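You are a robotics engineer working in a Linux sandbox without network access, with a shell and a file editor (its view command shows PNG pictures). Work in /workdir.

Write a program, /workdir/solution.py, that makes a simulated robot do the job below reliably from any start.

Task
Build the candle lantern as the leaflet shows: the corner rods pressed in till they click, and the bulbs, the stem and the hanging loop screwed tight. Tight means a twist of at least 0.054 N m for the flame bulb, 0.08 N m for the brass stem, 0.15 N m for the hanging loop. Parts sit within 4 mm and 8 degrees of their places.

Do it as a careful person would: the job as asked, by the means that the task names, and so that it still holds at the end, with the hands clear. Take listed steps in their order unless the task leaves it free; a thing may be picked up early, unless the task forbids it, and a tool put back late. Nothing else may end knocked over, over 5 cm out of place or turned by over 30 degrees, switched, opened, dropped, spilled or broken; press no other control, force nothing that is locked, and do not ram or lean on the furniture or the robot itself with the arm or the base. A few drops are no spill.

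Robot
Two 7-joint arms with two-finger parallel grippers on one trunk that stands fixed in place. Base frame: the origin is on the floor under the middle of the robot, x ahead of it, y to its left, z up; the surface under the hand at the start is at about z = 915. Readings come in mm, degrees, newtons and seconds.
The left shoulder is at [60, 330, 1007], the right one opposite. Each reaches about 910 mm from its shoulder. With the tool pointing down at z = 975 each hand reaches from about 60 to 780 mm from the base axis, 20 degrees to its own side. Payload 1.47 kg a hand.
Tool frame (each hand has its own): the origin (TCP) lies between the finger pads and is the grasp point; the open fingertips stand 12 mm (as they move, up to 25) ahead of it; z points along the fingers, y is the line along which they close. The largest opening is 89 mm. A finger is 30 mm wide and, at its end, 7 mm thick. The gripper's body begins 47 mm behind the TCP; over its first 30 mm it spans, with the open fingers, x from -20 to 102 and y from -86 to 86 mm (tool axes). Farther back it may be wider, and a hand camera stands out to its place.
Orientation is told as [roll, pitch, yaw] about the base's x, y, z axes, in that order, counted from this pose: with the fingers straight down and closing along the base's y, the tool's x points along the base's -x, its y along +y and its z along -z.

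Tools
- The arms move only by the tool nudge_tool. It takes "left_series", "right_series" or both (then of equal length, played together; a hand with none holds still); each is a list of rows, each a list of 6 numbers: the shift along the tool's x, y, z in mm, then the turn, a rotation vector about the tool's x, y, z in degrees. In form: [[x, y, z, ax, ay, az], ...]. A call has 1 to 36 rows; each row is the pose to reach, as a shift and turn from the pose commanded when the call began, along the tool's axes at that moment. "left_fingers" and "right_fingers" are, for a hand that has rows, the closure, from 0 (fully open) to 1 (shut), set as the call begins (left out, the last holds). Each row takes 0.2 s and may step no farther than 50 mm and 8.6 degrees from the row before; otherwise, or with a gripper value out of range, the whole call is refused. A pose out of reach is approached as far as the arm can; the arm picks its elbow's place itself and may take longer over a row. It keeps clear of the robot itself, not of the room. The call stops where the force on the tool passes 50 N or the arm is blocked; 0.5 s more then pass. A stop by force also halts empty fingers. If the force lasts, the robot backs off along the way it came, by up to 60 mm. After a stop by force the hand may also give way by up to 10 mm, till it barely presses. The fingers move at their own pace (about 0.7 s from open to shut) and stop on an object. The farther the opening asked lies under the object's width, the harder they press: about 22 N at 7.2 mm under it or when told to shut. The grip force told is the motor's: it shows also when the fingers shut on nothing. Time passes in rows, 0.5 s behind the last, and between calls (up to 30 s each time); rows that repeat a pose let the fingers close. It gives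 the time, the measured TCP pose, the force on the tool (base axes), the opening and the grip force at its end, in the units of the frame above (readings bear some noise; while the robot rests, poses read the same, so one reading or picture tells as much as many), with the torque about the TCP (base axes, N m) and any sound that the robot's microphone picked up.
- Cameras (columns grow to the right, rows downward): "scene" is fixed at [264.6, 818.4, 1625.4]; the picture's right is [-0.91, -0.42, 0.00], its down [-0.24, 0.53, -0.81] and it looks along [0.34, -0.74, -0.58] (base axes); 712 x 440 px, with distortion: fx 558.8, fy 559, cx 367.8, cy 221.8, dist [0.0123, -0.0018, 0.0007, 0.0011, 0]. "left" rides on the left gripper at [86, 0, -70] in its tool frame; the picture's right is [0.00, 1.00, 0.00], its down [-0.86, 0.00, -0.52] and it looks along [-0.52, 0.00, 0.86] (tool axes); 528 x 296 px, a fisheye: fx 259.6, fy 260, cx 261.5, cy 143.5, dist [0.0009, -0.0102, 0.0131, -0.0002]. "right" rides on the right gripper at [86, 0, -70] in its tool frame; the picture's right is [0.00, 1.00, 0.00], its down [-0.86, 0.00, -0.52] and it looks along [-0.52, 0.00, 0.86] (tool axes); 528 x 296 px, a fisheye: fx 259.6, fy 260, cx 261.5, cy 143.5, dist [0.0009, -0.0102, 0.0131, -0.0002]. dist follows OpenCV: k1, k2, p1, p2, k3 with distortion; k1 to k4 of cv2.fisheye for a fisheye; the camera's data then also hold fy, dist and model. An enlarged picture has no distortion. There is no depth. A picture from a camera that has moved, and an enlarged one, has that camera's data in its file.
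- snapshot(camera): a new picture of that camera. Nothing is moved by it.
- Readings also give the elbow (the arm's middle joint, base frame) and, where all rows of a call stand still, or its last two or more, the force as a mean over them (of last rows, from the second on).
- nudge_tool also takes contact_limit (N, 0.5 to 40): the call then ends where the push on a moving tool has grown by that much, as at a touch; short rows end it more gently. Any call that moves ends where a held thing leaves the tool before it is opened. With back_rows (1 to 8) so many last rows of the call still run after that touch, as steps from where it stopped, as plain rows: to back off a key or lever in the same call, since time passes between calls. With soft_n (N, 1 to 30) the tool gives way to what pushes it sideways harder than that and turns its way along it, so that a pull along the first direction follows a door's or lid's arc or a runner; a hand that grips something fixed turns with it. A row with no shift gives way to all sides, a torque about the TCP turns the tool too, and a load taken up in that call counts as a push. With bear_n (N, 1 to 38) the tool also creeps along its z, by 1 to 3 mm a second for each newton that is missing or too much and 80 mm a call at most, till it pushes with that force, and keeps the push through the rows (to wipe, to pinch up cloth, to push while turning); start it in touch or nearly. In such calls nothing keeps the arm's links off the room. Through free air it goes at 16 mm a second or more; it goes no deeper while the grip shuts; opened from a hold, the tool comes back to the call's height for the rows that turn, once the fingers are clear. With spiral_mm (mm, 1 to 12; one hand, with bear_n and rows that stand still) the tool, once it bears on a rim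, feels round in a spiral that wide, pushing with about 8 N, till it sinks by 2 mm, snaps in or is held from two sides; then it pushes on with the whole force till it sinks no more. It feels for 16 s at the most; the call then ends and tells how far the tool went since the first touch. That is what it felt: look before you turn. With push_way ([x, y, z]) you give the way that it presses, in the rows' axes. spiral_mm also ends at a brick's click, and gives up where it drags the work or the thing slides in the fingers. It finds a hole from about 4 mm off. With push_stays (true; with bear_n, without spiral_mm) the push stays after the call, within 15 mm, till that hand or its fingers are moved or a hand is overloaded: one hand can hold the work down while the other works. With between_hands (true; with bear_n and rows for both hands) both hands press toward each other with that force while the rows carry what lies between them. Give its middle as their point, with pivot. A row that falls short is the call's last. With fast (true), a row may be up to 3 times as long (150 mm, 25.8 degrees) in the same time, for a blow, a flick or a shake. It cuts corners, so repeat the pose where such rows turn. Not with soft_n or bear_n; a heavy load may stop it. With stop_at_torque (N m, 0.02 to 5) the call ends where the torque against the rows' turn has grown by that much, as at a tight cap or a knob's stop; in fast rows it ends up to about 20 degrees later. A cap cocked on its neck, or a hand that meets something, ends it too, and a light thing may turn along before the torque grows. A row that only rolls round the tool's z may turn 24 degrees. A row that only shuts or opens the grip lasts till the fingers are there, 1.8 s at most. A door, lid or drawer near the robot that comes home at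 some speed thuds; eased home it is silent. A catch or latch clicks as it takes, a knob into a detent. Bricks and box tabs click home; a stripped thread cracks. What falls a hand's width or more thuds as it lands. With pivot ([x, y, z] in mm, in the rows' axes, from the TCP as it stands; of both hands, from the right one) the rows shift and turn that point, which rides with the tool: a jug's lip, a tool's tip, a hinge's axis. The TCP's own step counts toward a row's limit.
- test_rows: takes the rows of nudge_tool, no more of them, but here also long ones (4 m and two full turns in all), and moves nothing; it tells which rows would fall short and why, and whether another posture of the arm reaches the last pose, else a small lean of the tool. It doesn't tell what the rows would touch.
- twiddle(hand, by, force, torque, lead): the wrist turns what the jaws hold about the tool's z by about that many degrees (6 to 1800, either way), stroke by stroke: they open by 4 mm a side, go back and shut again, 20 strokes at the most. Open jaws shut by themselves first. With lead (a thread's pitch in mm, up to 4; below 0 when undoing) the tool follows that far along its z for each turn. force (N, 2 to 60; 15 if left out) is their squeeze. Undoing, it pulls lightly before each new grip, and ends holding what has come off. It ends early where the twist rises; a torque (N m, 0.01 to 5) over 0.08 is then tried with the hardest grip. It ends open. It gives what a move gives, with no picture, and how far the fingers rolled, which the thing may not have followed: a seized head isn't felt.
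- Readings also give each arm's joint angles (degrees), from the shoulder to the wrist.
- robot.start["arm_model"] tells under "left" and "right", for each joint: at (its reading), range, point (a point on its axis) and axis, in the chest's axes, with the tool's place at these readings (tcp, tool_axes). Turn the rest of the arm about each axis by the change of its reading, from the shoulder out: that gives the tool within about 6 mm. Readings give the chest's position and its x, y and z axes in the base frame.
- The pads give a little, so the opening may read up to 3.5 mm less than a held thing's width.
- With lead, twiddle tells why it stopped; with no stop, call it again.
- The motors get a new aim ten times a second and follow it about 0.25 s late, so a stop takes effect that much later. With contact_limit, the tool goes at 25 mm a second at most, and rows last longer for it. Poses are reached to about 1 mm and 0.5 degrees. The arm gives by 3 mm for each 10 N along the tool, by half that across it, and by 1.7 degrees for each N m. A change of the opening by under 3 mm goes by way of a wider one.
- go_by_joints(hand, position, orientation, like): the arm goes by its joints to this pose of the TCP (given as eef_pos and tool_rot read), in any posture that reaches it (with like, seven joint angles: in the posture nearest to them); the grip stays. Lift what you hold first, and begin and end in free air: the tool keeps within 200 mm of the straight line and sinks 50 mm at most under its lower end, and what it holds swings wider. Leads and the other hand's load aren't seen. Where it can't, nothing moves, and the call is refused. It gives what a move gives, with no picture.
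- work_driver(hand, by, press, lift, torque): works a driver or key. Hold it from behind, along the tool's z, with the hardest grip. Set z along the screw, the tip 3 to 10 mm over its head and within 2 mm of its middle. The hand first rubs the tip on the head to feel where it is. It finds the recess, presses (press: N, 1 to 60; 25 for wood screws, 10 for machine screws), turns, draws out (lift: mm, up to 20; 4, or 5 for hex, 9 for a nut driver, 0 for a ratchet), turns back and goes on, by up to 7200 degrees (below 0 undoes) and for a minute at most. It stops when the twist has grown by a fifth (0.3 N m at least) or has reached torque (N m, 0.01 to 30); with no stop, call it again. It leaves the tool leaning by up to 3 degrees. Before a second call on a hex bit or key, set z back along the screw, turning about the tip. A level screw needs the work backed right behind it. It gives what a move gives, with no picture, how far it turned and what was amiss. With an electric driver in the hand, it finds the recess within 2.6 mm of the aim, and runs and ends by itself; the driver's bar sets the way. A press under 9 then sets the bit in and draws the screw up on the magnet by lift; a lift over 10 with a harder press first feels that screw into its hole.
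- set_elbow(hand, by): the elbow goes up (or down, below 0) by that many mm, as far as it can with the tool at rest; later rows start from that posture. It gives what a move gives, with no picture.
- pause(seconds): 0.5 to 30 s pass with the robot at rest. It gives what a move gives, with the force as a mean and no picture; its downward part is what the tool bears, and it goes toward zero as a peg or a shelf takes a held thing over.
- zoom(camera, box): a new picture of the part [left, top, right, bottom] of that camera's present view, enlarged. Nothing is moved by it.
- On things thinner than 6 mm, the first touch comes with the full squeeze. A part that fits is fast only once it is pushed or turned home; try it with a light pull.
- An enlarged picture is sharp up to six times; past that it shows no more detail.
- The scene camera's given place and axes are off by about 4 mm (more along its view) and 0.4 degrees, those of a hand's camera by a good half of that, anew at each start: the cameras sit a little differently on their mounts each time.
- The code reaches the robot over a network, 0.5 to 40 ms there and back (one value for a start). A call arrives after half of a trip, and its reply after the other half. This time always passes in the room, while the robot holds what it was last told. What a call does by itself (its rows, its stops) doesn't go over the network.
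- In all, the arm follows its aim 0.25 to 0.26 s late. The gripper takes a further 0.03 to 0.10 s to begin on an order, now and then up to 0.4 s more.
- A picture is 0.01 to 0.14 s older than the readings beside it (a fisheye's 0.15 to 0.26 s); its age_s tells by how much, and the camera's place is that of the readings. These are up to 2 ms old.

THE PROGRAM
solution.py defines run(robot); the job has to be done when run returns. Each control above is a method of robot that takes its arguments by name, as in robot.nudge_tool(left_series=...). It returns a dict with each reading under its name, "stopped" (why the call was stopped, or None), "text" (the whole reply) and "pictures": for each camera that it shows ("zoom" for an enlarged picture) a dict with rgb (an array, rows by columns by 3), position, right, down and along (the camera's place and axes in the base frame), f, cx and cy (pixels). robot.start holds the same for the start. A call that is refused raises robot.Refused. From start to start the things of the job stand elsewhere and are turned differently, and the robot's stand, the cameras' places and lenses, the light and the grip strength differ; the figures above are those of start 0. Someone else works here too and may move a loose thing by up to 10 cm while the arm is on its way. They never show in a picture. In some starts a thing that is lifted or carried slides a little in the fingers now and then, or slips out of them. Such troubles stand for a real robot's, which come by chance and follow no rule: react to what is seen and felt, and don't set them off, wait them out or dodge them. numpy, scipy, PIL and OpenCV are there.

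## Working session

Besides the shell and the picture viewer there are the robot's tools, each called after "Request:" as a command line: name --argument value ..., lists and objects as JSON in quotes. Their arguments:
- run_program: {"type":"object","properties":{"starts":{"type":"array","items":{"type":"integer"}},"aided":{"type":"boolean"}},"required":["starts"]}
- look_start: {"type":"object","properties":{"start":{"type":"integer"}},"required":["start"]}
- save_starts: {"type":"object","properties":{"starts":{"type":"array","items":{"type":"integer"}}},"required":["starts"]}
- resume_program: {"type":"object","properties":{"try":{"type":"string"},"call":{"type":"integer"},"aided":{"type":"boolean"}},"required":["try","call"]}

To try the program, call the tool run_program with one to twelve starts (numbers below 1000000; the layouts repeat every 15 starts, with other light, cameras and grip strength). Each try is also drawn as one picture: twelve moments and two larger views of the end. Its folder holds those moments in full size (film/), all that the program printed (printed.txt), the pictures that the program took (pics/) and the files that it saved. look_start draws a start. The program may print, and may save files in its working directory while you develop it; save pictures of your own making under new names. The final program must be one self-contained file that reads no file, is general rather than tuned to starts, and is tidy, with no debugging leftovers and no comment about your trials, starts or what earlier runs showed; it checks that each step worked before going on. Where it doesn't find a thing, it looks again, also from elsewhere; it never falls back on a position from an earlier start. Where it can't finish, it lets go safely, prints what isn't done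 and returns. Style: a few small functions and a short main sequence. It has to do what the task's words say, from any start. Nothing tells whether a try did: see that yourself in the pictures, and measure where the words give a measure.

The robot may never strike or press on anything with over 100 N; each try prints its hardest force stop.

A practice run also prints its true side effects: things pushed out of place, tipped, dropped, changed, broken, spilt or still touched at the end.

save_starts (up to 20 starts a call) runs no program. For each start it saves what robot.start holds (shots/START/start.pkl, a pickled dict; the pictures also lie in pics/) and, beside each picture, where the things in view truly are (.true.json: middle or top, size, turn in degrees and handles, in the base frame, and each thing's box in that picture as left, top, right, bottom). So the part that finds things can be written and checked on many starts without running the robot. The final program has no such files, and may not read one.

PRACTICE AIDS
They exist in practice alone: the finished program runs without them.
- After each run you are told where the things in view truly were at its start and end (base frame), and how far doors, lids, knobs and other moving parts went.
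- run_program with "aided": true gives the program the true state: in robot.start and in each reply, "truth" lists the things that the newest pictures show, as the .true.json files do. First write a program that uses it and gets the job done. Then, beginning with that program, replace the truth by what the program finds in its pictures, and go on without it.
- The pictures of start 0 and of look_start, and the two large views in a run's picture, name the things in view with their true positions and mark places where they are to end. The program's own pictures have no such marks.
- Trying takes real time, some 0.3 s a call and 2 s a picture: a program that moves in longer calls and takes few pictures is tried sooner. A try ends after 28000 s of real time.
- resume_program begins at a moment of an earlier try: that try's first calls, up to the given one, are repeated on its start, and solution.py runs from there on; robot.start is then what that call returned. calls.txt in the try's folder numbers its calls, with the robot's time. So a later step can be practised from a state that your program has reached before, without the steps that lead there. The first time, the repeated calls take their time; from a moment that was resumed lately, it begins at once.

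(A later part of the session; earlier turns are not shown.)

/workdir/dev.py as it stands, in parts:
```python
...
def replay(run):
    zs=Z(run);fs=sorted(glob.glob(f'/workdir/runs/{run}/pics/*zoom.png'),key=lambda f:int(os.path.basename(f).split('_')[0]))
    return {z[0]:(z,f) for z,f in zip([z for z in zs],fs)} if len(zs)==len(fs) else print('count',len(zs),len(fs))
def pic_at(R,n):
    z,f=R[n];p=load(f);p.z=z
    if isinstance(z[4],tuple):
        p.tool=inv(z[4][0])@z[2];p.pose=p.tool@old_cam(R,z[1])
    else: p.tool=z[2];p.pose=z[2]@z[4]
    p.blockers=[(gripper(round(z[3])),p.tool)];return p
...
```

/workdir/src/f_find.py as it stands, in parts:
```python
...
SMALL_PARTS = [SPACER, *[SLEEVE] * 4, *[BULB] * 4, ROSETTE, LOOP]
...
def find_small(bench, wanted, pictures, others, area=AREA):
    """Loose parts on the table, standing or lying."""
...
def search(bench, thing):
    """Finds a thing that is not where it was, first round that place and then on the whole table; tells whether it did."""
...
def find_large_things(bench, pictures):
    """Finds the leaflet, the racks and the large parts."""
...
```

```bash
cd /workdir; tail -20 runs/024_start53/printed.txt; cat runs/024_start53/log.txt | cut -c1-200; for n in 54 55 56 57 58 59 60; do echo "== $n"; grep -h "TROUBLE\|mount\|peck\|slid\|spiral\|tight" runs/024_start$n/log.txt | cut -c1-150 | head -40; done
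```

```text
1 0s mount left [-0.18 0.93 0.15 0.08 -0.01 -0.1] 0.88
2 0s mount right [-1.51 -0.32 -1.23 0.02 0.02 -0.04] 0.98
48 76s large leaflet 0.48 0.65 <845.7,196.0,0.0 y11.1 l0.0>
48 76s large base 0.55 0.78 <623.8,222.3,0.0 y-4.9 l0.0>
48 76s large full rod rack 0.61 0.88 <611.3,-86.5,0.0 y-2.3 l0.0>
48 76s large cross 0.46 0.76 <657.1,496.6,0.0 y35.6 l0.0>
48 76s large top frame 0.53 0.62 <439.1,512.6,0.0 y-25.5 l0.0>
48 76s large bulb rack 0.68 0.8 <421.1,-70.7,0.0 y-0.0 l0.0>
== 54
1 0s mount left [-0.54 0.69 1.46 -0.15 0.01 0.18] 0.97
2 0s mount right [0.28 0.06 -0.97 -0.22 0.02 0.23] 1
225 400s tight bulb True [899]
251 491s tight bulb True [884]
276 586s tight bulb True [906]
303 684s tight bulb True [901]
393 793s  slid? 0.71 0.9 [-1.69 -0.05 6.26 -0.59 1.6 -0]
397 815s  spiral [0.29 0.61 11.5] [0 -1 7.1]
399 818s  peck 1.7 0
407 826s  peck -1.7 0
411 832s  peck 0.85 1.47
415 837s  peck -0.85 -1.47
425 846s  slid? 0.61 0.86 [2.03 0.31 -0.16 -0.66 -1.29 -0.01]
441 870s TROUBLE the stem slipped out of the fingers
444 874s TROUBLE the stem is not where it was
543 1165s tight stem True [1439]
594 1236s  slid? 0.77 0.88 [-0.6 -0.13 0.72 -0.23 0.05 0]
607 1250s    ! nudge_tool stopped in row 3 (right hand): the torque grew by the amount asked; the commanded pose is now the measured one
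607 1250s stroke stopped in row 3 (right hand): the torque grew by the amount 0 <480.9,-24.0,280.5 y-38.0 l179.9> [-1.2 -1.2 -0.9] [-0.01 0 -0.02]
646 1292s    ! nudge_tool stopped in row 3 (right hand): the torque grew by the amount asked; the commanded pose is now the measured one
646 1292s stroke stopped in row 3 (right hand): the torque grew by the amount 61 <480.9,-22.9,280.1 y81.7 l179.9> [-0.4 -0.5 0.7] [0.01 -0.01 -0.03]
739 1391s    ! nudge_tool stopped in row 3 (right hand): the torque grew by the amount asked; the commanded pose is now the measured one
739 1391s stroke stopped in row 3 (right hand): the torque grew by the amount 241 <481.1,-22.9,280.8 y81.0 l179.7> [-2.1 -0.7 1] [0.02 0 -0.01]
832 1488s    ! nudge_tool stopped in row 3 (right hand): the torque grew by the amount asked; the commanded pose is now the measured one
832 1488s stroke stopped in row 3 (right hand): the torque grew by the amount 422 <481.2,-22.5,280.2 y80.1 l179.6> [-1.2 0 -0.2] [0.02 -0.05 -0.02]
925 1586s    ! nudge_tool stopped in row 3 (right hand): the torque grew by the amount asked; the commanded pose is now the measured one
925 1586s stroke stopped in row 3 (right hand): the torque grew by the amount 603 <481.1,-22.8,280.1 y78.2 l179.7> [0.1 0.9 -0.3] [0 0.01 0]
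1018 1686s    ! nudge_tool stopped in row 3 (right hand): the torque grew by the amount asked; the commanded pose is now the measured one
1018 1686s stroke stopped in row 3 (right hand): the torque grew by the amount 786 <481.3,-23.1,280.0 y78.0 l179.9> [-0.1 0.6 -0.4] [-0.01 0.02 0.01]
1115 1800s    ! nudge_tool stopped in row 34 (right hand): the torque grew by the amount asked; the commanded pose is now the measured one
1158 1853s    ! nudge_tool stopped in row 3 (right hand): the torque grew by the amount asked; the commanded pose is now the measured one
1158 1853s stroke stopped in row 3 (right hand): the torque grew by the amount 1449 <482.5,-24.9,275.0 y134.3 l179.9> [1.9 0.7 1.2] [-0.03 0.06 -0.08]
1248 1944s tight loop True [1554.1]
== 55
1 0s mount left [-0.94 -2.52 1.58 0.02 -0 -0.01] 0.98
2 0s mount right [-1.2 -1.85 1.71 -0.07 0 0.06] 1
222 417s tight bulb True [884]
245 502s tight bulb True [912]
272 606s tight bulb True [901]
300 702s tight bulb True [908]
414 956s tight stem True [1462]
474 1030s    ! nudge_tool stopped in row 3 (left hand): the torque grew by the amount asked; the commanded pose is now the measured one
474 1030s stroke stopped in row 3 (left hand): the torque grew by the amount  0 <389.4,157.7,283.3 y-1.4 l179.8> [-0.1 0.1 0.8] [0.03 -0.04 -0.01]
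562 1135s    ! nudge_tool stopped in row 2 (left hand): the torque grew by the amount asked; the commanded pose is now the measured one
562 1135s stroke stopped in row 2 (left hand): the torque grew by the amount  286 <390.3,158.5,281.3 y72.3 l179.8> [-0.5 -0.1 0] [0.04 -0.01 -0.03]
694 1299s    ! nudge_tool stopped in row 3 (left hand): the torque grew by the amount asked; the commanded pose is now the measured one
694 1299s stroke stopped in row 3 (left hand): the torque grew by the amount  1007 <389.4,158.3,276.0 y71.5 l179.9> [0.1 0.1 0.6] [0.03 -0.02 -0.01]
809 1429s    ! nudge_tool stopped in row 3 (left hand): the torque grew by the amount asked; the commanded pose is now the measured one
809 1429s stroke stopped in row 3 (left hand): the torque grew by the amount  1368 <389.8,158.4,275.4 y71.1 l180.0> [-0.2 0.1 0.5] [-0.02 0.01 -0.03]
917 1540s tight loop True [1546]
== 56
1 0s mount left [-0.7 1.87 1.6 0.09 0.01 -0.09] 0.99
2 0s mount right [2.91 -2.91 -2.23 -0.03 0.01 0.02] 1
205 380s tight bulb True [905]
233 476s tight bulb True [906]
259 567s tight bulb True [885]
284 660s tight bulb True [899]
405 906s tight stem True [1479]
462 973s  peck 1.7 0
467 978s  peck -1.7 0
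482 1000s    ! nudge_tool stopped in row 2 (left hand): the torque grew by the amount asked; the commanded pose is now the measured one
482 1000s stroke stopped in row 2 (left hand): the torque grew by the amount  96 <456.1,136.2,280.0 y73.5 l179.6> [-1.9 0.1 -0.1] [0 0.02 -0.02]
593 1115s    ! nudge_tool stopped in row 2 (left hand): the torque grew by the amount asked; the commanded pose is now the measured one
593 1115s stroke stopped in row 2 (left hand): the torque grew by the amount  316 <459.0,137.5,280.0 y33.8 l179.6> [-0.4 0 -0.4] [0 -0.02 0.01]
686 1212s    ! nudge_tool stopped in row 3 (left hand): the torque grew by the amount asked; the commanded pose is now the measured one
686 1212s stroke stopped in row 3 (left hand): the torque grew by the amount  496 <461.6,139.5,280.3 y34.0 l179.2> [0.6 1.2 1.1] [0.01 0.02 -0.04]
779 1309s    ! nudge_tool stopped in row 2 (left hand): the torque grew by the amount asked; the commanded pose is now the measured one
779 1309s stroke stopped in row 2 (left hand): the torque grew by the amount  676 <463.8,140.9,280.1 y34.0 l179.1> [2.8 0.3 0.3] [0.02 0.01 0.02]
876 1422s tight loop False [994.6]
876 1422s TROUBLE the loop did not come tight
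891 1444s    ! nudge_tool stopped in row 3 (left hand): the torque grew by the amount asked; the commanded pose is now the measured one
891 1444s stroke stopped in row 3 (left hand): the torque grew by the amount  5 <467.0,139.6,281.0 y74.6 l179.9> [-0.8 0.3 0] [-0.03 -0.03 0.03]
1086 1648s    ! nudge_tool stopped in row 2 (left hand): the torque grew by the amount asked; the commanded pose is now the measured one
1086 1648s stroke stopped in row 2 (left hand): the torque grew by the amount  406 <466.9,139.6,278.5 y33.8 l179.8> [-1.1 0.6 -0.6] [-0.02 -0.01 -0.02
1185 1747s tight loop True [994.6 542.1]
== 57
1 0s mount left [-2.23 0.23 2.08 -0 -0.02 0.01] 1
2 0s mount right [-2.84 0.21 1.36 -0.07 0 0.07] 1
194 362s tight bulb True [891]
221 455s tight bulb True [885]
237 476s  peck 1.7 0
246 485s  peck -1.7 0
251 492s  peck 0.85 1.47
256 497s  peck -0.85 -1.47
260 502s  peck -0.85 1.47
267 510s  peck 0.85 -1.47
289 601s tight bulb True [891]
318 707s tight bulb True [899]
441 969s tight stem True [1455]
504 1044s    ! nudge_tool stopped in row 4 (left hand): the torque grew by the amount asked; the commanded pose is now the measured one
504 1044s stroke stopped in row 4 (left hand): the torque grew by the amount  0 <514.4,94.3,281.8 y-22.6 l179.9> [-0.2 -0.9 0] [0.01 0.02 0.01]
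579 1124s    ! nudge_tool stopped in row 4 (left hand): the torque grew by the amount asked; the commanded pose is now the measured one
579 1124s stroke stopped in row 4 (left hand): the torque grew by the amount  150 <514.6,94.4,281.8 y5.2 l179.9> [0.6 -0.3 0.3] [-0.02 0 -0.01]
663 1212s    ! nudge_tool stopped in row 3 (left hand): the torque grew by the amount asked; the commanded pose is now the measured one
663 1212s stroke stopped in row 3 (left hand): the torque grew by the amount  322 <514.9,94.7,281.8 y24.2 l179.6> [1 0.5 0.9] [0.04 -0.02 0]
756 1310s    ! nudge_tool stopped in row 4 (left hand): the torque grew by the amount asked; the commanded pose is now the measured one
756 1310s stroke stopped in row 4 (left hand): the torque grew by the amount  504 <516.5,95.0,282.3 y16.1 l179.7> [0.9 0.4 0.8] [-0.02 -0.01 -0.06]
849 1409s    ! nudge_tool stopped in row 4 (left hand): the torque grew by the amount asked; the commanded pose is now the measured one
849 1409s stroke stopped in row 4 (left hand): the torque grew by the amount  692 <517.5,95.4,281.8 y7.4 l179.6> [3.5 -1.7 0.1] [-0.02 0.07 -0.02]
933 1498s    ! nudge_tool stopped in row 4 (left hand): the torque grew by the amount asked; the commanded pose is now the measured one
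933 1498s stroke stopped in row 4 (left hand): the torque grew by the amount  861 <517.9,96.7,281.5 y22.4 l179.4> [1 -0.3 -0.5] [-0.01 0.06 0.01]
1026 1596s    ! nudge_tool stopped in row 3 (left hand): the torque grew by the amount asked; the commanded pose is now the measured one
1026 1596s stroke stopped in row 3 (left hand): the torque grew by the amount  1045 <519.8,97.8,281.0 y20.7 l179.4> [3.3 -0.7 0.6] [0.01 0.16 -0.01]
1119 1694s    ! nudge_tool stopped in row 3 (left hand): the torque grew by the amount asked; the commanded pose is now the measured one
1119 1694s stroke stopped in row 3 (left hand): the torque grew by the amount  1227 <518.6,97.9,281.8 y20.3 l179.3> [1.5 0.5 0.6] [0.02 0.04 -0.01]
1212 1792s    ! nudge_tool stopped in row 4 (left hand): the torque grew by the amount asked; the commanded pose is now the measured one
1212 1792s stroke stopped in row 4 (left hand): the torque grew by the amount  1408 <517.9,97.5,281.7 y15.2 l179.4> [1.3 0.7 -0.7] [-0.02 0.01 -0.05]
1275 1857s tight loop True [1521.5]
== 58
1 0s mount left [-0.34 0.37 -1.69 0.01 0.02 0.01] 0.94
2 0s mount right [2.08 -0.15 2.26 -0.02 0.02 -0] 0.99
225 412s tight bulb True [920]
256 516s tight bulb True [910]
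284 610s tight bulb True [905]
309 704s tight bulb True [899]
438 954s tight stem True [1478]
632 1304s tight loop False [0]
632 1304s TROUBLE the loop did not come tight
642 1315s tight loop False [0 0]
642 1315s TROUBLE the loop did not come tight
652 1326s tight loop False [0 0 0]
652 1326s TROUBLE the loop did not come tight
660 1335s tight loop False [0 0 0 0]
660 1335s TROUBLE the loop did not come tight
671 1346s tight loop False [0 0 0 0 0]
671 1346s TROUBLE the loop did not come tight
682 1358s tight loop False [0 0 0 0 0 0]
682 1358s TROUBLE the loop did not come tight
== 59
1 0s mount left [0.8 0.44 -0.61 -0.09 0.01 0.09] 0.98
2 0s mount right [-2.19 -0.37 0.25 -0.04 -0 0.03] 1
193 367s tight bulb True [905]
218 458s tight bulb True [885]
242 553s tight bulb True [884]
272 649s tight bulb True [905]
332 720s  slid? 0.83 0.92 [-1.09 -0.02 6.79 0.15 2.06 -0.01]
351 741s  slid? 0.79 0.89 [0.09 -0.08 6.21 -0.18 0.53 0]
384 778s  peck 1.7 0
398 892s tight stem True [1414]
462 976s    ! nudge_tool stopped in row 3 (left hand): the torque grew by the amount asked; the commanded pose is now the measured one
462 976s stroke stopped in row 3 (left hand): the torque grew by the amount  0 <485.7,30.3,284.0 y-2.7 l179.9> [0.2 0 0.8] [-0.01 0.02 -0.03]
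546 1064s    ! nudge_tool stopped in row 5 (left hand): the torque grew by the amount asked; the commanded pose is now the measured one
546 1064s stroke stopped in row 5 (left hand): the torque grew by the amount  161 <484.8,30.0,284.2 y8.6 l179.9> [0 0.3 -0.7] [0.02 0.01 0]
639 1166s    ! nudge_tool stopped in row 24 (left hand): the torque grew by the amount asked; the commanded pose is now the measured one
639 1166s stroke stopped in row 24 (left hand): the torque grew by the amount 349 <485.5,30.0,283.4 y-107.6 l179.9> [0.8 0.7 1.3] [-0.01 0.02 0.04]
678 1211s    ! nudge_tool stopped in row 5 (left hand): the torque grew by the amount asked; the commanded pose is now the measured one
678 1211s stroke stopped in row 5 (left hand): the torque grew by the amount  525 <486.0,30.0,283.4 y-0.4 l179.9> [0.9 0.8 0] [-0.05 -0.02 -0.01]
782 1362s    ! nudge_tool stopped in row 2 (left hand): the torque grew by the amount asked; the commanded pose is now the measured one
782 1362s stroke stopped in row 2 (left hand): the torque grew by the amount  1553 <485.6,29.7,275.0 y64.7 l179.8> [1 0.7 0.5] [0.03 0 -0.13]
800 1380s tight loop True [1572.9]
== 60
1 0s mount left [1.46 0.85 -2.43 0.02 -0 -0.02] 0.99
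2 0s mount right [-1.89 1.35 2.54 -0.02 -0 0.01] 1
147 244s TROUBLE the left hand was stopped on its way: it fell short
206 327s  peck 1.7 0
220 408s tight bulb True [898]
248 503s tight bulb True [891]
273 599s tight bulb True [915]
302 692s tight bulb True [861]
458 997s tight stem True [1424]
520 1073s    ! nudge_tool stopped in row 4 (left hand): the torque grew by the amount asked; the commanded pose is now the measured one
520 1073s stroke stopped in row 4 (left hand): the torque grew by the amount  0 <535.6,129.0,284.4 y-57.6 l179.9> [-0.8 -0.5 0.2] [-0.07 -0.01 0.01]
577 1134s    ! nudge_tool stopped in row 3 (left hand): the torque grew by the amount asked; the commanded pose is now the measured one
577 1134s stroke stopped in row 3 (left hand): the torque grew by the amount  104 <534.9,129.6,284.3 y19.8 l179.8> [0.1 0.1 0.4] [0.02 -0.04 0.02]
678 1259s    ! nudge_tool stopped in row 3 (left hand): the torque grew by the amount asked; the commanded pose is now the measured one
678 1259s stroke stopped in row 3 (left hand): the torque grew by the amount  589 <534.4,128.8,280.2 y76.1 l179.8> [0.9 -0.7 -0.5] [-0.01 0.04 0]
793 1391s    ! nudge_tool stopped in row 3 (left hand): the torque grew by the amount asked; the commanded pose is now the measured one
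793 1391s stroke stopped in row 3 (left hand): the torque grew by the amount  949 <534.8,128.2,278.2 y77.0 l179.9> [0.1 0.7 0.3] [0.01 0.01 0.04]
908 1519s    ! nudge_tool stopped in row 4 (left hand): the torque grew by the amount asked; the commanded pose is now the measured one
908 1519s stroke stopped in row 4 (left hand): the torque grew by the amount  1309 <535.1,129.0,276.1 y69.3 l179.9> [0.3 -0.4 -0.5] [-0.02 -0.07 0]
1028 1647s    ! nudge_tool stopped in row 11 (left hand): the torque grew by the amount asked; the commanded pose is now the measured one
1028 1647s stroke stopped in row 11 (left hand): the torque grew by the amount 1541 <534.2,129.5,276.6 y-18.6 l180.0> [0.5 -0.4 1.1] [-0.06 0.02 -0.25
1046 1666s tight loop True [1603.4]
```

```bash
cd /workdir && ls -la runs/024_start53/ | head -20; cat runs/024_start53/printed.txt; tail -3 runs/024_start53/calls.txt | cut -c1-200; free -m; nproc
```

```text
total 1976
drwxr-xr-x  4 agent agent    4096 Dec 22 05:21 .
drwxr-xr-x 80 agent agent    4096 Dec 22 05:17 ..
-rw-r--r--  1 agent agent     869 Jan  1  1970 calls.txt
drwxr-xr-x  2 agent agent    4096 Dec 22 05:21 film
-rw-r--r--  1 agent agent 1889045 Jan  1  1970 film.png
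-rw-r--r--  1 agent agent     478 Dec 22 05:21 log.txt
drwxr-xr-x  2 agent agent    4096 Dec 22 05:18 pics
-rw-r--r--  1 agent agent       0 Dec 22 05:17 printed.txt
-rw-r--r--  1 agent agent   79347 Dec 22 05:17 solution.py
-rw-r--r--  1 agent agent   10509 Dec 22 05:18 trace.txt
-rw-r--r--  1 agent agent    9270 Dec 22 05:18 zooms.pkl
46 72.0 s set_elbow
47 75.6 s nudge_tool
48 75.6 s zoom
               total        used        free      shared  buff/cache   available
Mem:            3984         352        3663          13         186        3632
Swap:              0           0           0
2
```

```bash
cd /workdir && awk '($1>=455 && $1<=700)' runs/024_start56/trace.txt | grep -v " pause " | sed -e 's/J=\[[^]]*\]//' -e 's/nudge_tool//' -e "s/'push_way': \[[^]]*\]//" | cut -c1-210 | head -70
```

```text
455 964.2  left rows=4 {} p=[348.9, -139.1, 1007.1] r=[0.0, 0.1, 113.5] F=[-1.0, -0.1, -0.5] M=[-0.01, 0.0, 0.01] o=6.4 g=27.3  
456 967.0  left rows=11 {} p=[457.3, 133.5, 1228.2] r=[0.0, -0.4, 170.3] F=[0.2, 0.4, -0.4] M=[0.01, 0.01, 0.02] o=6.4 g=27.5  
457 967.0 zoom left rows=0 {'camera': 'left', 'box': [175, 111, 347, 283]} p=[457.3, 133.5, 1228.2] r=[0.0, -0.4, 170.3] F=[0.2, 0.4, -0.4] M=[0.01, 0.01, 0.02] o=6.4 g=27.5  
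458 967.0 zoom left rows=0 {'camera': 'left', 'box': [124, 9, 398, 282]} p=[457.3, 133.5, 1228.2] r=[0.0, -0.4, 170.3] F=[0.2, 0.4, -0.4] M=[0.01, 0.01, 0.02] o=6.4 g=27.5  
459 969.3  left rows=1 {} p=[458.7, 133.2, 1209.2] r=[-0.1, -0.4, 170.7] F=[-1.1, 0.2, -0.7] M=[0.05, -0.07, 0.03] o=6.4 g=27.7  
460 970.5  left rows=3 {'contact_limit': 5.0} p=[459.2, 133.9, 1204.5] r=[-0.1, -0.6, 170.7] F=[0.8, 0.3, -0.2] M=[0.0, -0.03, 0.01] o=6.4 g=27.8  stopped in row 3 (left hand): touch
461 972.2  left rows=6 {'bear_n': 7, , 'soft_n': 2} p=[459.1, 133.8, 1204.5] r=[-0.1, -0.4, 170.6] F=[0.2, 0.2, 6.0] M=[0.01, 0.0, -0.01] o=6.4 g=27.3  
462 973.1  left rows=2 {} p=[459.5, 132.9, 1212.3] r=[-0.1, -0.7, 170.6] F=[0.7, 0.8, 0.5] M=[-0.03, -0.01, -0.01] o=6.4 g=27.4  
463 973.8  left rows=1 {} p=[461.0, 134.0, 1210.4] r=[-0.1, -0.6, 170.7] F=[0.0, 0.5, 0.8] M=[0.02, -0.02, -0.01] o=6.4 g=27.7  
464 974.5  left rows=1 {} p=[460.5, 132.7, 1209.0] r=[-0.6, -0.5, 170.1] F=[0.2, 0.5, 0.0] M=[-0.01, -0.02, -0.02] o=6.4 g=27.9  
465 975.8  left rows=3 {'contact_limit': 5.0} p=[460.1, 134.1, 1204.4] r=[-0.1, -0.6, 170.7] F=[0.3, 0.7, -0.7] M=[-0.01, -0.01, -0.01] o=6.4 g=28.3  stopped in row 3 (left hand): touch
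466 977.5  left rows=6 {'bear_n': 7, , 'soft_n': 2} p=[459.9, 134.0, 1204.4] r=[-0.1, -0.4, 170.6] F=[0.8, 0.1, 6.8] M=[0.02, 0.03, 0.05] o=6.4 g=27.6  
467 978.4  left rows=2 {} p=[460.3, 133.1, 1212.8] r=[-0.1, -0.7, 170.6] F=[-0.4, 0.2, -0.9] M=[0.0, 0.02, 0.01] o=6.4 g=27.3  
468 979.1  left rows=1 {} p=[457.0, 133.9, 1210.1] r=[-0.1, -0.6, 170.7] F=[-0.5, 0.6, -0.3] M=[0.01, -0.03, -0.04] o=6.4 g=27.6  
469 980.5  left rows=3 {'contact_limit': 5.0} p=[456.9, 133.8, 1199.5] r=[-0.5, -0.6, 170.1] F=[0.1, 0.3, 0.1] M=[-0.13, -0.04, -0.01] o=6.4 g=27.6  stopped in row 3 (left hand): touch
470 981.6  left rows=2 {'left_fingers': 0.8143243243243243} p=[457.0, 133.8, 1199.5] r=[-0.5, -1.1, 170.1] F=[0.4, -0.3, -0.1] M=[0.02, 0.0, 0.0] o=16.9 g=0.1  
471 982.7  left rows=3 {} p=[456.5, 133.9, 1248.7] r=[-0.4, -0.9, 170.2] F=[0.6, 1.2, -0.4] M=[-0.01, 0.0, 0.0] o=16.9 g=0.1  
472 982.7 zoom left rows=0 {'camera': 'left', 'box': [170, 49, 354, 233]} p=[456.5, 133.9, 1248.7] r=[-0.4, -0.9, 170.2] F=[0.6, 1.2, -0.4] M=[-0.01, 0.0, 0.0] o=16.9 g=0.1  
473 983.7  left rows=2 {'left_fingers': 0.4313953488372093} p=[457.4, 133.8, 1237.2] r=[0.2, 0.0, 170.1] F=[0.0, 1.3, -0.1] M=[-0.01, 0.02, 0.03] o=50.6 g=0.1  
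474 983.7 zoom left rows=0 {'camera': 'left', 'box': [119, 11, 403, 296]} p=[457.4, 133.8, 1237.2] r=[0.2, 0.0, 170.1] F=[0.0, 1.3, -0.1] M=[-0.01, 0.02, 0.03] o=50.6 g=0.1  
475 985.6  left rows=1 {} p=[457.2, 133.9, 1227.5] r=[0.1, 0.0, 169.7] F=[-0.8, -0.5, -0.3] M=[0.01, 0.01, 0.02] o=50.6 g=0.1  
476 987.3  left rows=6 {'contact_limit': 5.0} p=[457.5, 134.5, 1197.9] r=[-0.4, 0.1, 169.7] F=[0.2, 0.4, -0.8] M=[-0.01, -0.01, 0.0] o=50.6 g=0.1  
477 988.6  left rows=2 {'left_fingers': 1.0} p=[457.5, 134.2, 1197.8] r=[-0.2, 0.1, 169.7] F=[-0.5, -2.3, 0.8] M=[-0.06, 0.02, 0.06] o=6.5 g=27.8  
478 992.9  left rows=19 {'bear_n': 3, 'stop_at_torque': 0.1} p=[455.0, 132.6, 1197.2] r=[0.1, 0.3, 73.7] F=[-2.5, -2.5, 1.4] M=[0.01, -0.02, 0.03] o=6.5 g=27.8  
479 994.6  left rows=2 {'left_fingers': 0.4313953488372093} p=[454.9, 132.8, 1197.1] r=[0.1, 0.3, 73.8] F=[0.4, -0.2, 0.3] M=[0.0, 0.02, 0.01] o=50.7 g=0.1  
480 997.3  left rows=11 {} p=[459.1, 135.3, 1195.6] r=[0.0, 0.4, -105.9] F=[0.8, -0.2, -1.0] M=[0.0, 0.04, 0.01] o=50.7 g=0.1  
481 998.8  left rows=2 {'left_fingers': 1.0} p=[457.1, 136.1, 1195.1] r=[-0.3, 0.4, -106.5] F=[-5.6, 3.2, 0.8] M=[-0.01, 0.07, 0.04] o=6.4 g=27.1  
482 999.7  left rows=34 {'bear_n': 3, 'stop_at_torque': 0.1} p=[456.1, 136.2, 1195.0] r=[-0.2, 0.4, -106.5] F=[-1.9, 0.1, -0.1] M=[0.0, 0.02, -0.02] o=6.4 g=26.7  stopped in row 2 (left hand): the torque grew b
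491 1008.8  left rows=3 {} p=[456.9, 135.8, 1194.9] r=[-0.3, 0.3, -126.4] F=[-2.8, 0.9, 0.4] M=[-0.05, -0.01, 0.03] o=6.4 g=27.4  
500 1017.9  left rows=3 {} p=[457.2, 135.6, 1194.9] r=[-0.2, 0.2, -146.4] F=[0.2, -0.7, 1.2] M=[0.0, 0.02, 0.0] o=6.4 g=28.3  
509 1027.0  left rows=3 {} p=[457.1, 134.9, 1194.7] r=[0.0, 0.1, -166.8] F=[1.6, -3.4, -0.7] M=[-0.06, -0.08, 0.0] o=6.4 g=27.5  
518 1036.2  left rows=3 {} p=[457.1, 134.6, 1194.6] r=[-0.1, 0.1, 173.5] F=[1.9, -2.7, -0.1] M=[-0.1, -0.01, 0.06] o=6.4 g=27.7  
527 1045.3  left rows=3 {} p=[457.2, 133.9, 1194.7] r=[0.0, 0.0, 153.4] F=[2.3, -4.8, 0.7] M=[-0.14, -0.2, 0.06] o=6.4 g=27.8  
536 1054.4  left rows=3 {} p=[456.4, 133.1, 1194.7] r=[-0.1, -0.1, 133.4] F=[1.9, -5.7, -0.4] M=[-0.18, -0.02, 0.04] o=6.4 g=27.5  
545 1063.5  left rows=3 {} p=[455.9, 132.7, 1194.6] r=[0.1, -0.2, 113.2] F=[-0.5, -4.5, 0.4] M=[-0.23, 0.02, -0.01] o=6.4 g=27.8  
554 1072.6  left rows=3 {} p=[455.4, 133.1, 1194.6] r=[0.1, -0.1, 93.3] F=[-0.7, -5.8, 0.2] M=[0.02, 0.01, 0.01] o=6.4 g=28.2  
563 1081.7  left rows=3 {} p=[455.1, 132.7, 1194.5] r=[0.3, -0.1, 73.3] F=[-6.4, -4.1, 0.8] M=[-0.23, 0.03, 0.01] o=6.4 g=27.8  
572 1090.9  left rows=3 {} p=[454.2, 133.4, 1194.2] r=[0.3, -0.1, 53.2] F=[-3.6, -4.0, 0.0] M=[-0.03, -0.09, 0.01] o=6.4 g=27.8  
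581 1100.0  left rows=3 {} p=[454.4, 133.7, 1194.3] r=[0.5, 0.2, 33.2] F=[-6.0, -2.6, -0.2] M=[-0.23, 0.01, -0.02] o=6.4 g=28.0  
590 1109.7  left rows=2 {'left_fingers': 0.4313953488372093} p=[454.3, 134.5, 1194.2] r=[0.4, 0.2, 33.2] F=[0.3, 0.8, -0.5] M=[-0.02, -0.02, 0.03] o=50.8 g=0.1  
591 1112.4  left rows=11 {} p=[460.1, 136.6, 1196.2] r=[-0.1, 0.4, -146.1] F=[0.3, -0.6, -0.1] M=[-0.01, 0.01, -0.01] o=50.8 g=0.0  
592 1113.7  left rows=2 {'left_fingers': 1.0} p=[459.4, 137.4, 1194.9] r=[-0.3, 0.3, -146.4] F=[-2.1, 2.2, -0.6] M=[0.0, 0.03, -0.03] o=6.6 g=27.8  
593 1114.6  left rows=27 {'bear_n': 3, 'stop_at_torque': 0.1} p=[459.0, 137.5, 1195.0] r=[-0.1, 0.4, -146.2] F=[-0.4, 0.0, -0.4] M=[0.0, -0.02, 0.01] o=6.6 g=27.9  stopped in row 2 (left hand): the torque grew 
602 1123.7  left rows=3 {} p=[459.5, 136.4, 1194.9] r=[-0.1, 0.4, -166.4] F=[2.6, -2.7, -0.4] M=[-0.22, -0.11, 0.02] o=6.6 g=27.1  
611 1132.8  left rows=3 {} p=[459.5, 135.0, 1194.9] r=[0.0, 0.4, 173.6] F=[3.9, -4.9, -1.0] M=[-0.03, -0.01, 0.05] o=6.6 g=27.2  
620 1141.9  left rows=3 {} p=[459.3, 133.5, 1194.9] r=[-0.1, 0.5, 153.6] F=[2.1, -5.0, 0.9] M=[-0.19, 0.0, 0.08] o=6.6 g=28.0  
629 1151.0  left rows=3 {} p=[458.2, 132.4, 1194.6] r=[-0.1, 0.4, 133.6] F=[-0.4, -6.5, 0.2] M=[-0.23, 0.0, 0.08] o=6.6 g=27.2  
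638 1160.2  left rows=3 {} p=[457.6, 132.3, 1194.9] r=[0.0, 0.4, 113.4] F=[-3.0, -6.0, 0.5] M=[-0.24, 0.05, 0.05] o=6.6 g=28.2  
647 1169.3  left rows=3 {} p=[456.1, 132.3, 1194.9] r=[0.0, 0.3, 93.4] F=[-3.4, -6.4, -0.4] M=[-0.38, 0.11, 0.05] o=6.6 g=27.6  
656 1178.4  left rows=3 {} p=[455.4, 132.9, 1195.3] r=[0.1, 0.2, 73.4] F=[-7.2, -5.7, 1.0] M=[-0.19, 0.28, 0.04] o=6.6 g=27.9  
665 1187.5  left rows=3 {} p=[455.1, 133.1, 1195.4] r=[0.3, 0.0, 53.3] F=[-7.5, -5.4, -0.4] M=[-0.18, 0.28, 0.03] o=6.6 g=27.8  
674 1196.6  left rows=3 {} p=[455.1, 133.5, 1195.4] r=[0.1, 0.1, 33.5] F=[-7.6, -4.0, 1.7] M=[0.04, 0.25, 0.02] o=6.6 g=27.8  
683 1206.8  left rows=2 {'left_fingers': 0.4313953488372093} p=[453.4, 132.7, 1194.7] r=[0.6, 0.2, 32.9] F=[-0.6, 0.0, -0.1] M=[0.0, -0.05, 0.0] o=51.3 g=0.1  
684 1209.5  left rows=11 {} p=[462.6, 139.0, 1195.4] r=[0.4, 0.6, -146.0] F=[-1.1, -1.3, 0.6] M=[0.02, -0.01, 0.0] o=51.3 g=0.0  
685 1210.8  left rows=2 {'left_fingers': 1.0} p=[462.0, 139.5, 1195.3] r=[0.1, 0.6, -146.1] F=[-2.2, 2.1, 0.8] M=[0.08, 0.06, -0.06] o=6.3 g=28.0  
686 1211.8  left rows=27 {'bear_n': 3, 'stop_at_torque': 0.1} p=[461.6, 139.5, 1195.3] r=[0.1, 0.8, -146.0] F=[0.6, 1.2, 1.1] M=[0.01, 0.02, -0.04] o=6.3 g=27.8  stopped in row 3 (left hand): the torque grew by
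695 1220.9  left rows=3 {} p=[462.0, 137.8, 1195.3] r=[0.0, 0.8, -166.0] F=[4.1, -3.1, -0.3] M=[-0.13, 0.01, 0.04] o=6.3 g=27.8  
```

```bash
cd /workdir && sed -n '/plan loop/,$p' runs/024_start58/log.txt | tail -42 | cut -c1-200 | head -32
```

```text
494 1027s  down [-0.06 1.49 2.42] [-1.3 0.4 0.3]
495 1028s  bear [-0.15 1.86 2.32] [-0.8 -0.3 8]
496 1030s    ! nudge_tool heard: thud
498 1031s check loop [3.01 -4.46 0.17 -0.94 -0.28 0.1] 0.22
500 1033s check loop [-0.95 -5.96 0.34 -2.56 0.1 -0.13] 0.26
503 1039s check loop [0.14 2.5 0.02 1.32 -0.24 0.32] 0.24
510 1052s small [[loop 0.84 558 -21 97] [loop 0.83 521 -40 0] [loop 0.79 562 72 97] [loop 0.79 544 104 0] [loop 0.74 529 48 0] [loop 0.71 522 111 0]]
515 1071s inspect loop <552.2,-41.5,19.0 y-77.5 l97.3> 0.32
519 1080s inspect loop <519.6,-49.9,-0.1 y-0.1 l0.0> 0.34
527 1094s inspect loop <564.7,107.1,22.1 y94.5 l96.8> 0.48
532 1104s inspect loop <557.2,99.3,-0.2 y-80.7 l0.0> 0.44
537 1113s inspect loop <524.4,45.0,0.2 y26.3 l0.0> 0.33
542 1122s inspect loop <534.0,101.2,-0.0 y0.5 l0.0> 0.26
577 1172s small [[loop 0.89 832 340 0] [loop 0.87 828 340 97] [loop 0.86 530 104 0] [loop 0.85 441 108 97] [loop 0.84 539 62 97] [loop 0.83 634 554 0] [loop 0.82 476 111 0] [loop 0.78 801 255 97] [loo
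582 1214s inspect loop <827.5,342.7,-0.5 y57.6 l0.0> 0.4
586 1222s inspect loop <843.3,358.8,21.3 y59.4 l96.9> 0.4
590 1229s inspect loop <519.9,107.6,-2.3 y-6.3 l0.0> 0.25
595 1237s inspect loop <429.2,109.0,22.0 y164.4 l97.1> 0.33
600 1247s inspect loop <540.4,85.6,32.0 y94.1 l97.7> 0.43
604 1258s inspect loop <618.3,539.5,-0.2 y-37.4 l0.0> 0.27
609 1265s inspect loop <491.0,111.1,-0.3 y-6.6 l0.0> 0.37
613 1274s inspect loop <816.1,276.3,19.6 y58.1 l97.7> 0.38
617 1283s inspect loop <611.0,554.5,47.3 y155.0 l96.6> 0.28
622 1291s inspect loop <572.1,105.4,31.4 y-12.9 l97.9> 0.44
624 1295s host base <486.5,34.9,-0.8 y-3.5 l0.1> 0.74 [-0.17 1.05 0.19 0.14 -0.03 0.02]
632 1304s tight loop False [0]
632 1304s TROUBLE the loop did not come tight
635 1306s host base <486.3,34.8,-1.6 y-3.5 l0.2> 0.76 [-0.16 -0.11 -0.77 0.06 0.09 0.01]
642 1315s tight loop False [0 0]
642 1315s TROUBLE the loop did not come tight
645 1317s host base <486.3,34.9,-0.3 y-3.5 l0.1> 0.74 [-0.02 0.07 1.32 0 -0.17 -0.03]
652 1326s tight loop False [0 0 0]
```

```bash
cd /workdir && cat > fs.py <<'EOF'
from dev import *
import resource
run=sys.argv[1];R=replay(run);ks=sorted(R)
pics=[pic_at(R,k) for k in ks[2:18]];print(pics[0].image.shape,[p.image.shape[:2] for p in pics])
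for p in pics: del p.rgb
wide=[pic_at(R,k) for k in ks[18:20]]
class H:
    def __init__(s,p): s.p=p
    def view(s,*a): return s.p
class B:
    hands=[H(wide[1]),H(wide[0])]
    things=property(lambda s:s.fixtures+s.loose)
b=B();t=time.time();mem=lambda:print(round(time.time()-t),'s',resource.getrusage(0).ru_maxrss//1024,'MB',sum(v.nbytes for p in pics for v in p.cache.values())>>20)
mem();find_large_things(b,pics);mem()
import dev;dev.inspect=lambda *a:False
print(len(find_small(b,SMALL_PARTS,pics,b.things)));mem()
EOF
python3 fs.py 024_start53
```

```text
(528, 528, 3) [(528, 528), (528, 528), (528, 528), (528, 528), (528, 528), (528, 528), (528, 528), (528, 528), (528, 528), (528, 528), (528, 528), (528, 528), (528, 528), (528, 528), (528, 528), (528, 528)]
0 s 168 MB 0
large leaflet 0.48 0.65 <845.7,196.0,0.0 y11.1 l0.0>
large base 0.55 0.78 <623.8,222.3,0.0 y-4.9 l0.0>
large full rod rack 0.61 0.88 <611.3,-86.5,0.0 y-2.3 l0.0>
large cross 0.46 0.76 <657.1,496.6,0.0 y35.6 l0.0>
large top frame 0.53 0.62 <439.1,512.6,0.0 y-25.5 l0.0>
large bulb rack 0.68 0.8 <421.1,-70.7,0.0 y-0.0 l0.0>
54 s 303 MB 103
small [[spacer 1.69 404 148 0] [rosette 1.59 351 230 0] [loop 1.57 467 85 0] [bulb 1.51 505 -72 0] [bulb 1.5 346 149 0] [sleeve 1.45 299 108 0] [sleeve 1.42 332 -147 0] [bulb 1.42 503 12 0] [sleeve 1.37 486 -173 0] [bulb 1.3 699 -76 0] [sleeve 1.12 768 1 0] [sleeve 1.09 655 153 90] [bulb 1.09 485 -173 0] [rosette 1.08 403 146 0]]
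10
110 s 559 MB 268
```

```bash
cd /workdir && cat > zst.py <<'EOF'
import re,sys,numpy as np,glob
out={}
for f in sorted(glob.glob(f'runs/{sys.argv[1]}_start*/log.txt')):
    hz=None;last=None;side=None
    for l in open(f):
        w=l.split()
        if w[2]=='took': side=[x for x in w if x in('left','right')][0];name=w[3]
        if w[2]=='load': ld=[float(x) for x in re.search(r'\[(.*?)\]',l)[1].split()]
        if w[2]=='host': hz=float(re.search(r'<(.*?) ',l)[1].split(',')[2])-(31 if w[3]=='cross' else 0)
        if w[2] in('down','bear','spiral'): last=float(re.search(r'\[(.*?)\]',l)[1].split()[2]),hz
        if w[2]=='check' and last: out.setdefault(name,[]).append((last[0],last[0]+last[1],last[1],*ld,int(f.split('start')[1].split('/')[0]),side=='left'));last=None
np.set_printoptions(precision=2,suppress=True,linewidth=170)
for k,v in out.items():
    v=np.array(v);print(k,len(v),'short/abs/hostz',np.median(v[:,:3],0),v[:,:3].std(0),'load',np.median(v[:,3:9],0),1.48*np.median(abs(v[:,3:9]-np.median(v[:,3:9],0)),0))
    if k in('loop','stem','bulb'): print(v[:,[0,1,2,5,9,10]].T)
EOF
python3 zst.py 024
```

```text
spacer 7 short/abs/hostz [ 0.13 -0.4  -0.7 ] [0.46 0.2  0.34] load [-0.3   0.02  0.72 -0.09 -0.12  0.  ] [0.4  0.04 0.8  0.09 0.1  0.01]
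cross 7 short/abs/hostz [ 0.22 -0.29 -0.6 ] [0.35 0.14 0.28] load [ 0.23  0.02 -0.27 -0.05  0.1  -0.01] [0.37 0.04 0.8  0.09 0.12 0.07]
sleeve 28 short/abs/hostz [ 0.28 -0.11 -0.4 ] [0.75 0.7  0.5 ] load [ 0.1  -0.01  0.12 -0.08  0.09  0.  ] [0.31 0.07 0.42 0.18 0.13 0.01]
bulb 28 short/abs/hostz [-0.44 -0.74 -0.4 ] [0.9  0.5  0.74] load [-1.2   0.01  0.99 -0.54  0.15  0.  ] [0.56 0.07 0.54 1.02 0.24 0.01]
[[-0.66 -2.58  0.24 -0.99 -1.35 -0.68  0.66  0.12  0.04 -1.29  1.31 -0.08  0.84  1.15  1.25 -1.45 -0.7  -0.61 -0.79 -0.36 -0.43 -0.09 -0.73 -0.45  0.06  0.42 -1.68
  -0.65]
 [-0.46 -2.28 -0.46 -1.09 -0.55 -0.68 -0.84 -0.28 -0.56 -1.69  0.41 -0.98 -0.86 -0.55 -0.65 -0.75 -1.1  -1.01 -0.59  0.34 -0.73 -0.99 -1.03 -0.85 -0.74 -0.48 -0.78
  -0.65]
 [ 0.2   0.3  -0.7  -0.1   0.8   0.   -1.5  -0.4  -0.6  -0.4  -0.9  -0.9  -1.7  -1.7  -1.9   0.7  -0.4  -0.4   0.2   0.7  -0.3  -0.9  -0.3  -0.4  -0.8  -0.9   0.9
   0.  ]
 [ 0.99  1.18  1.51  2.27  0.74  2.01  1.33  1.55  1.3   0.99  0.82  0.5   1.22  1.08 -0.45  0.6   0.43  1.93  0.92  0.4   0.52  1.31  1.   -0.83  1.96  0.68  1.84
   0.86]
 [54.   54.   54.   54.   55.   55.   55.   55.   56.   56.   56.   56.   57.   57.   57.   57.   58.   58.   58.   58.   59.   59.   59.   59.   60.   60.   60.
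  60.  ]
 [ 0.    0.    0.    1.    1.    1.    0.    0.    1.    1.    1.    1.    0.    0.    0.    0.    1.    0.    0.    0.    0.    0.    0.    0.    1.    1.    0.
   1.  ]]
rod 28 short/abs/hostz [ 0.1  -0.71 -0.65] [1.21 0.85 1.01] load [-0.66  0.01  0.29 -0.03  0.24  0.  ] [1.   0.05 0.31 0.12 0.49 0.01]
stem 7 short/abs/hostz [ 1.13 -0.12 -0.6 ] [0.65 0.9  1.02] load [ 1.03  0.01  0.11  0.    0.39 -0.04] [0.37 0.03 0.52 0.07 0.5  0.07]
[[ 1.83  1.13  1.31  0.28 -0.21  1.35  0.6 ]
 [-0.67  0.63  0.81 -0.12 -1.41 -1.75  0.  ]
 [-2.5  -0.5  -0.5  -0.4  -1.2  -3.1  -0.6 ]
 [ 0.46 -0.82 -0.12  0.07  1.42  1.02  0.11]
 [54.   55.   56.   57.   58.   59.   60.  ]
 [ 0.    0.    0.    0.    0.    0.    0.  ]]
top 7 short/abs/hostz [ 0.17 -1.   -1.3 ] [0.97 0.16 0.96] load [-0.42 -0.01 -0.04 -0.02  0.6  -0.04] [0.24 0.03 0.4  0.19 0.28 0.01]
rosette 7 short/abs/hostz [ 0.69 -0.49 -1.1 ] [0.4  0.42 0.41] load [ 0.11  0.02 -0.28  0.18  0.84  0.  ] [0.33 0.04 0.78 0.13 0.37 0.01]
loop 7 short/abs/hostz [ 0.17 -1.57 -1.3 ] [1.33 1.12 0.67] load [-1.05 -0.06  1.29 -0.12  0.29  0.3 ] [0.74 0.07 1.08 0.07 0.36 0.27]
[[ 0.3  -2.34 -0.92  0.69  2.32  0.17  0.13]
 [-1.7  -2.14 -2.22 -1.01  1.32 -1.03 -1.57]
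 [-2.    0.2  -1.3  -1.7  -1.   -1.2  -1.7 ]
 [ 1.29  0.83  2.02  0.46  2.92  4.36  0.83]
 [54.   55.   56.   57.   58.   59.   60.  ]
 [ 0.    1.    1.    1.    1.    1.    1.  ]]
```

```bash
cd /workdir && sed -n '/ 14[0-9] /,$p' runs/024_start60/log.txt >/dev/null; awk '$1>=138 && $1<=210' runs/024_start60/log.txt | cut -c1-330; awk '$1>=145 && $1<=148' runs/024_start60/trace.txt | cut -c1-420; echo; awk '$1>=222 && $1<=280' runs/024_start57/log.txt | cut -c1-200
```

```text
143 238s  down [-0.65 0.13 -0.63] [1.1 -0.4 3.2]
146 240s check sleeve [-1.24 -1.1 -1.31 -0.09 0.21 -0.01] 0.96
146 240s plan sleeve 29.3 right 225 0 <534.2,-292.6,0.0 y1.3 l0.0>
147 244s TROUBLE the left hand was stopped on its way: it fell short
147 244s plan sleeve 29.2 right 150 0 <534.2,-292.6,0.0 y1.3 l0.0>
150 252s locate sleeve <533.0,-292.3,0.1 y2.7 l0.0> 0.91 [-1.24 0.3]
155 257s  at grasp -0 [-0.7 0.3 0.7]
156 258s took sleeve right 0 o 21.9 g 21.2 [-0.11 -0.41 45.7]
161 264s load sleeve [0.25 0.02 0.02 0.12 -0.03 -0] 0.92
161 264s host cross <535.6,130.6,30.3 y-55.2 l0.3> 0.79 [-1.08 0.78 -0.87 0.35 0.25 -1.49]
163 269s  down [-0.54 0.91 0.93] [-0.6 0.7 0.9]
166 271s check sleeve [0.56 -1.86 1.41 0.19 -0.52 0.42] 0.93
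166 271s room sleeve 24.6 358.7
166 271s plan sleeve 24.6 right 15 20 <755.4,-150.5,0.0 y1.8 l0.0>
169 276s locate sleeve <755.2,-149.3,0.3 y5.1 l0.0> 0.96 [-0.16 1.16]
171 278s  at grasp 0.1 [1 -0.1 -0.4]
174 282s took sleeve right 20 o 22.2 g 25.6 [-18.9 -1.11 43]
178 286s load sleeve [0.62 0.02 -0.1 0.05 0.18 0.02] 0.91
178 286s host cross <534.9,131.1,30.3 y-56.3 l0.2> 0.66 [-0.82 -0.33 -0.01 -0.17 -0.07 -1.16]
180 290s  down [-0.92 0.4 1.13] [0.4 -0.1 0.1]
183 293s check sleeve [-1.34 0.83 0.27 -0.13 0.56 0.76] 0.91
183 293s room bulb 20.8 165.2
183 293s plan bulb 20.8 left 179.8 -40 <405.7,43.4,21.4 y-55.6 l96.3>
188 306s locate bulb <406.0,42.9,21.8 y-55.7 l96.3> 0.92 [0.26 -0.53]
190 309s  at grasp 0.9 [0.3 0.7 -0.6]
193 312s took bulb left -40 o 23.3 g 25.7 [7.58 -0.33 36.5]
198 319s load bulb [-0.41 -0.07 1.96 -0.67 -0.69 0.03] 0.87
198 319s host cross <534.5,129.9,30.2 y-54.5 l0.2> 0.74 [0.79 -0.92 -0.04 -0.05 -0.02 1.81]
204 325s  down [-0.41 -0.34 3.56] [0.5 -0.7 0.5]
205 326s  bear [-0.73 -0.36 2.8] [-0.1 -0.1 6.2]
206 327s  peck 1.7 0
210 331s  down [-0.01 1.61 0.06] [-0.5 1.4 1.6]
145 240.1 nudge_tool left rows=3 {} p=[561.6, 93.5, 1054.3] r=[-0.1, 0.0, 154.8] F=[-0.9, 0.0, -1.1] M=[0.03, 0.0, 0.0] o=32.0 g=0.0 J=[12.3, 15.9, 15.8, 83.2, -4.4, 81.6, 2.9] 
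146 240.1 zoom left rows=0 {'camera': 'left', 'box': [176, 55, 349, 228]} p=[561.6, 93.5, 1054.3] r=[-0.1, 0.0, 154.8] F=[-0.9, 0.0, -1.1] M=[0.03, 0.0, 0.0] o=32.0 g=0.0 J=[12.3, 15.9, 15.8, 83.2, -4.4, 81.6, 2.9] 
147 244.4 nudge_tool left rows=13 {} p=[294.3, 473.0, 1260.2] r=[0.1, 0.2, -150.0] F=[-0.4, 0.9, -0.5] M=[0.04, 0.0, -0.03] o=32.0 g=0.0 J=[-11.2, -26.9, -11.4, 91.2, -5.6, 114.9, 6.3] 
148 250.9 nudge_tool right rows=25 {'right_fingers': 0.31955922865013775} p=[535.6, -295.2, 1012.6] r=[0.2, 0.1, -28.5] F=[-0.3, -0.9, 0.3] M=[0.04, -0.01, 0.0] o=61.0 g=0.0 J=[46.9, -0.2, -42.8, 109.5, 0.1, 70.6, -147.4] 

222 456s plan bulb 30.9 right 75 0 <521.5,-180.5,0.0 y-1.6 l0.0>
224 460s locate bulb <521.0,-179.5,-0.0 y2.1 l0.0> 0.93 [-0.53 1.03]
227 464s  at grasp 1 [-0.4 -0.4 -0.2]
229 466s took bulb right 0 o 23.3 g 22.8 [0.51 -1.07 42.3]
233 470s load bulb [-1.56 -0.03 1.21 -1.56 0.2 -0.02] 0.95
233 470s host cross <513.9,94.3,26.8 y-16.0 l0.1> 0.76 [-0.3 -0.39 -2.57 -0.11 0.28 -1.26]
235 473s  down [0.61 0.96 3.42] [0.7 0.5 1.4]
236 474s  bear [0.88 0.81 3.21] [0 0.2 7.3]
237 476s  peck 1.7 0
243 480s  down [1.73 -1.85 7.32] [0.5 0.2 1.4]
244 482s  bear [-0.88 -0.82 2.82] [-1.2 2.1 6.2]
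245 484s  bear [-0.88 -0.82 2.82] [-0.2 1.1 6.3]
246 485s  peck -1.7 0
249 489s  down [1.56 -1.03 3.32] [1 -1.2 0.5]
250 491s  bear [1.77 -0.89 3.21] [2 -0.4 7.4]
251 492s  peck 0.85 1.47
254 494s  down [0.27 -0.29 2.92] [-0.4 0 1.1]
255 496s  bear [0.45 -0.17 2.71] [1.1 -0.9 6.7]
256 497s  peck -0.85 -1.47
258 500s  down [0.45 0.38 3.42] [0.1 0.1 -0.2]
259 501s  bear [0.67 0.47 3.31] [0.3 -0.7 7]
260 502s  peck -0.85 1.47
265 507s  down [0.79 -0.3 3.52] [0.1 1.2 -0.3]
266 509s  bear [0.96 -0.34 3.42] [1.9 -0.5 7.2]
267 510s  peck 0.85 -1.47
271 513s  down [-0.77 0.24 3.32] [0.5 2.2 -0.3]
272 515s  bear [-0.34 0.31 2.72] [0.5 1.2 7.5]
277 519s load bulb [0.44 0.04 -0.45 0.57 0.16 0.01] 0.96
277 519s host cross <514.3,94.0,29.1 y-14.4 l0.1> 0.78 [0.44 -0.18 2.24 -0.03 -0.22 1.68]
279 522s  down [0.7 0.38 1.25] [0.5 -0.1 3.9]
```

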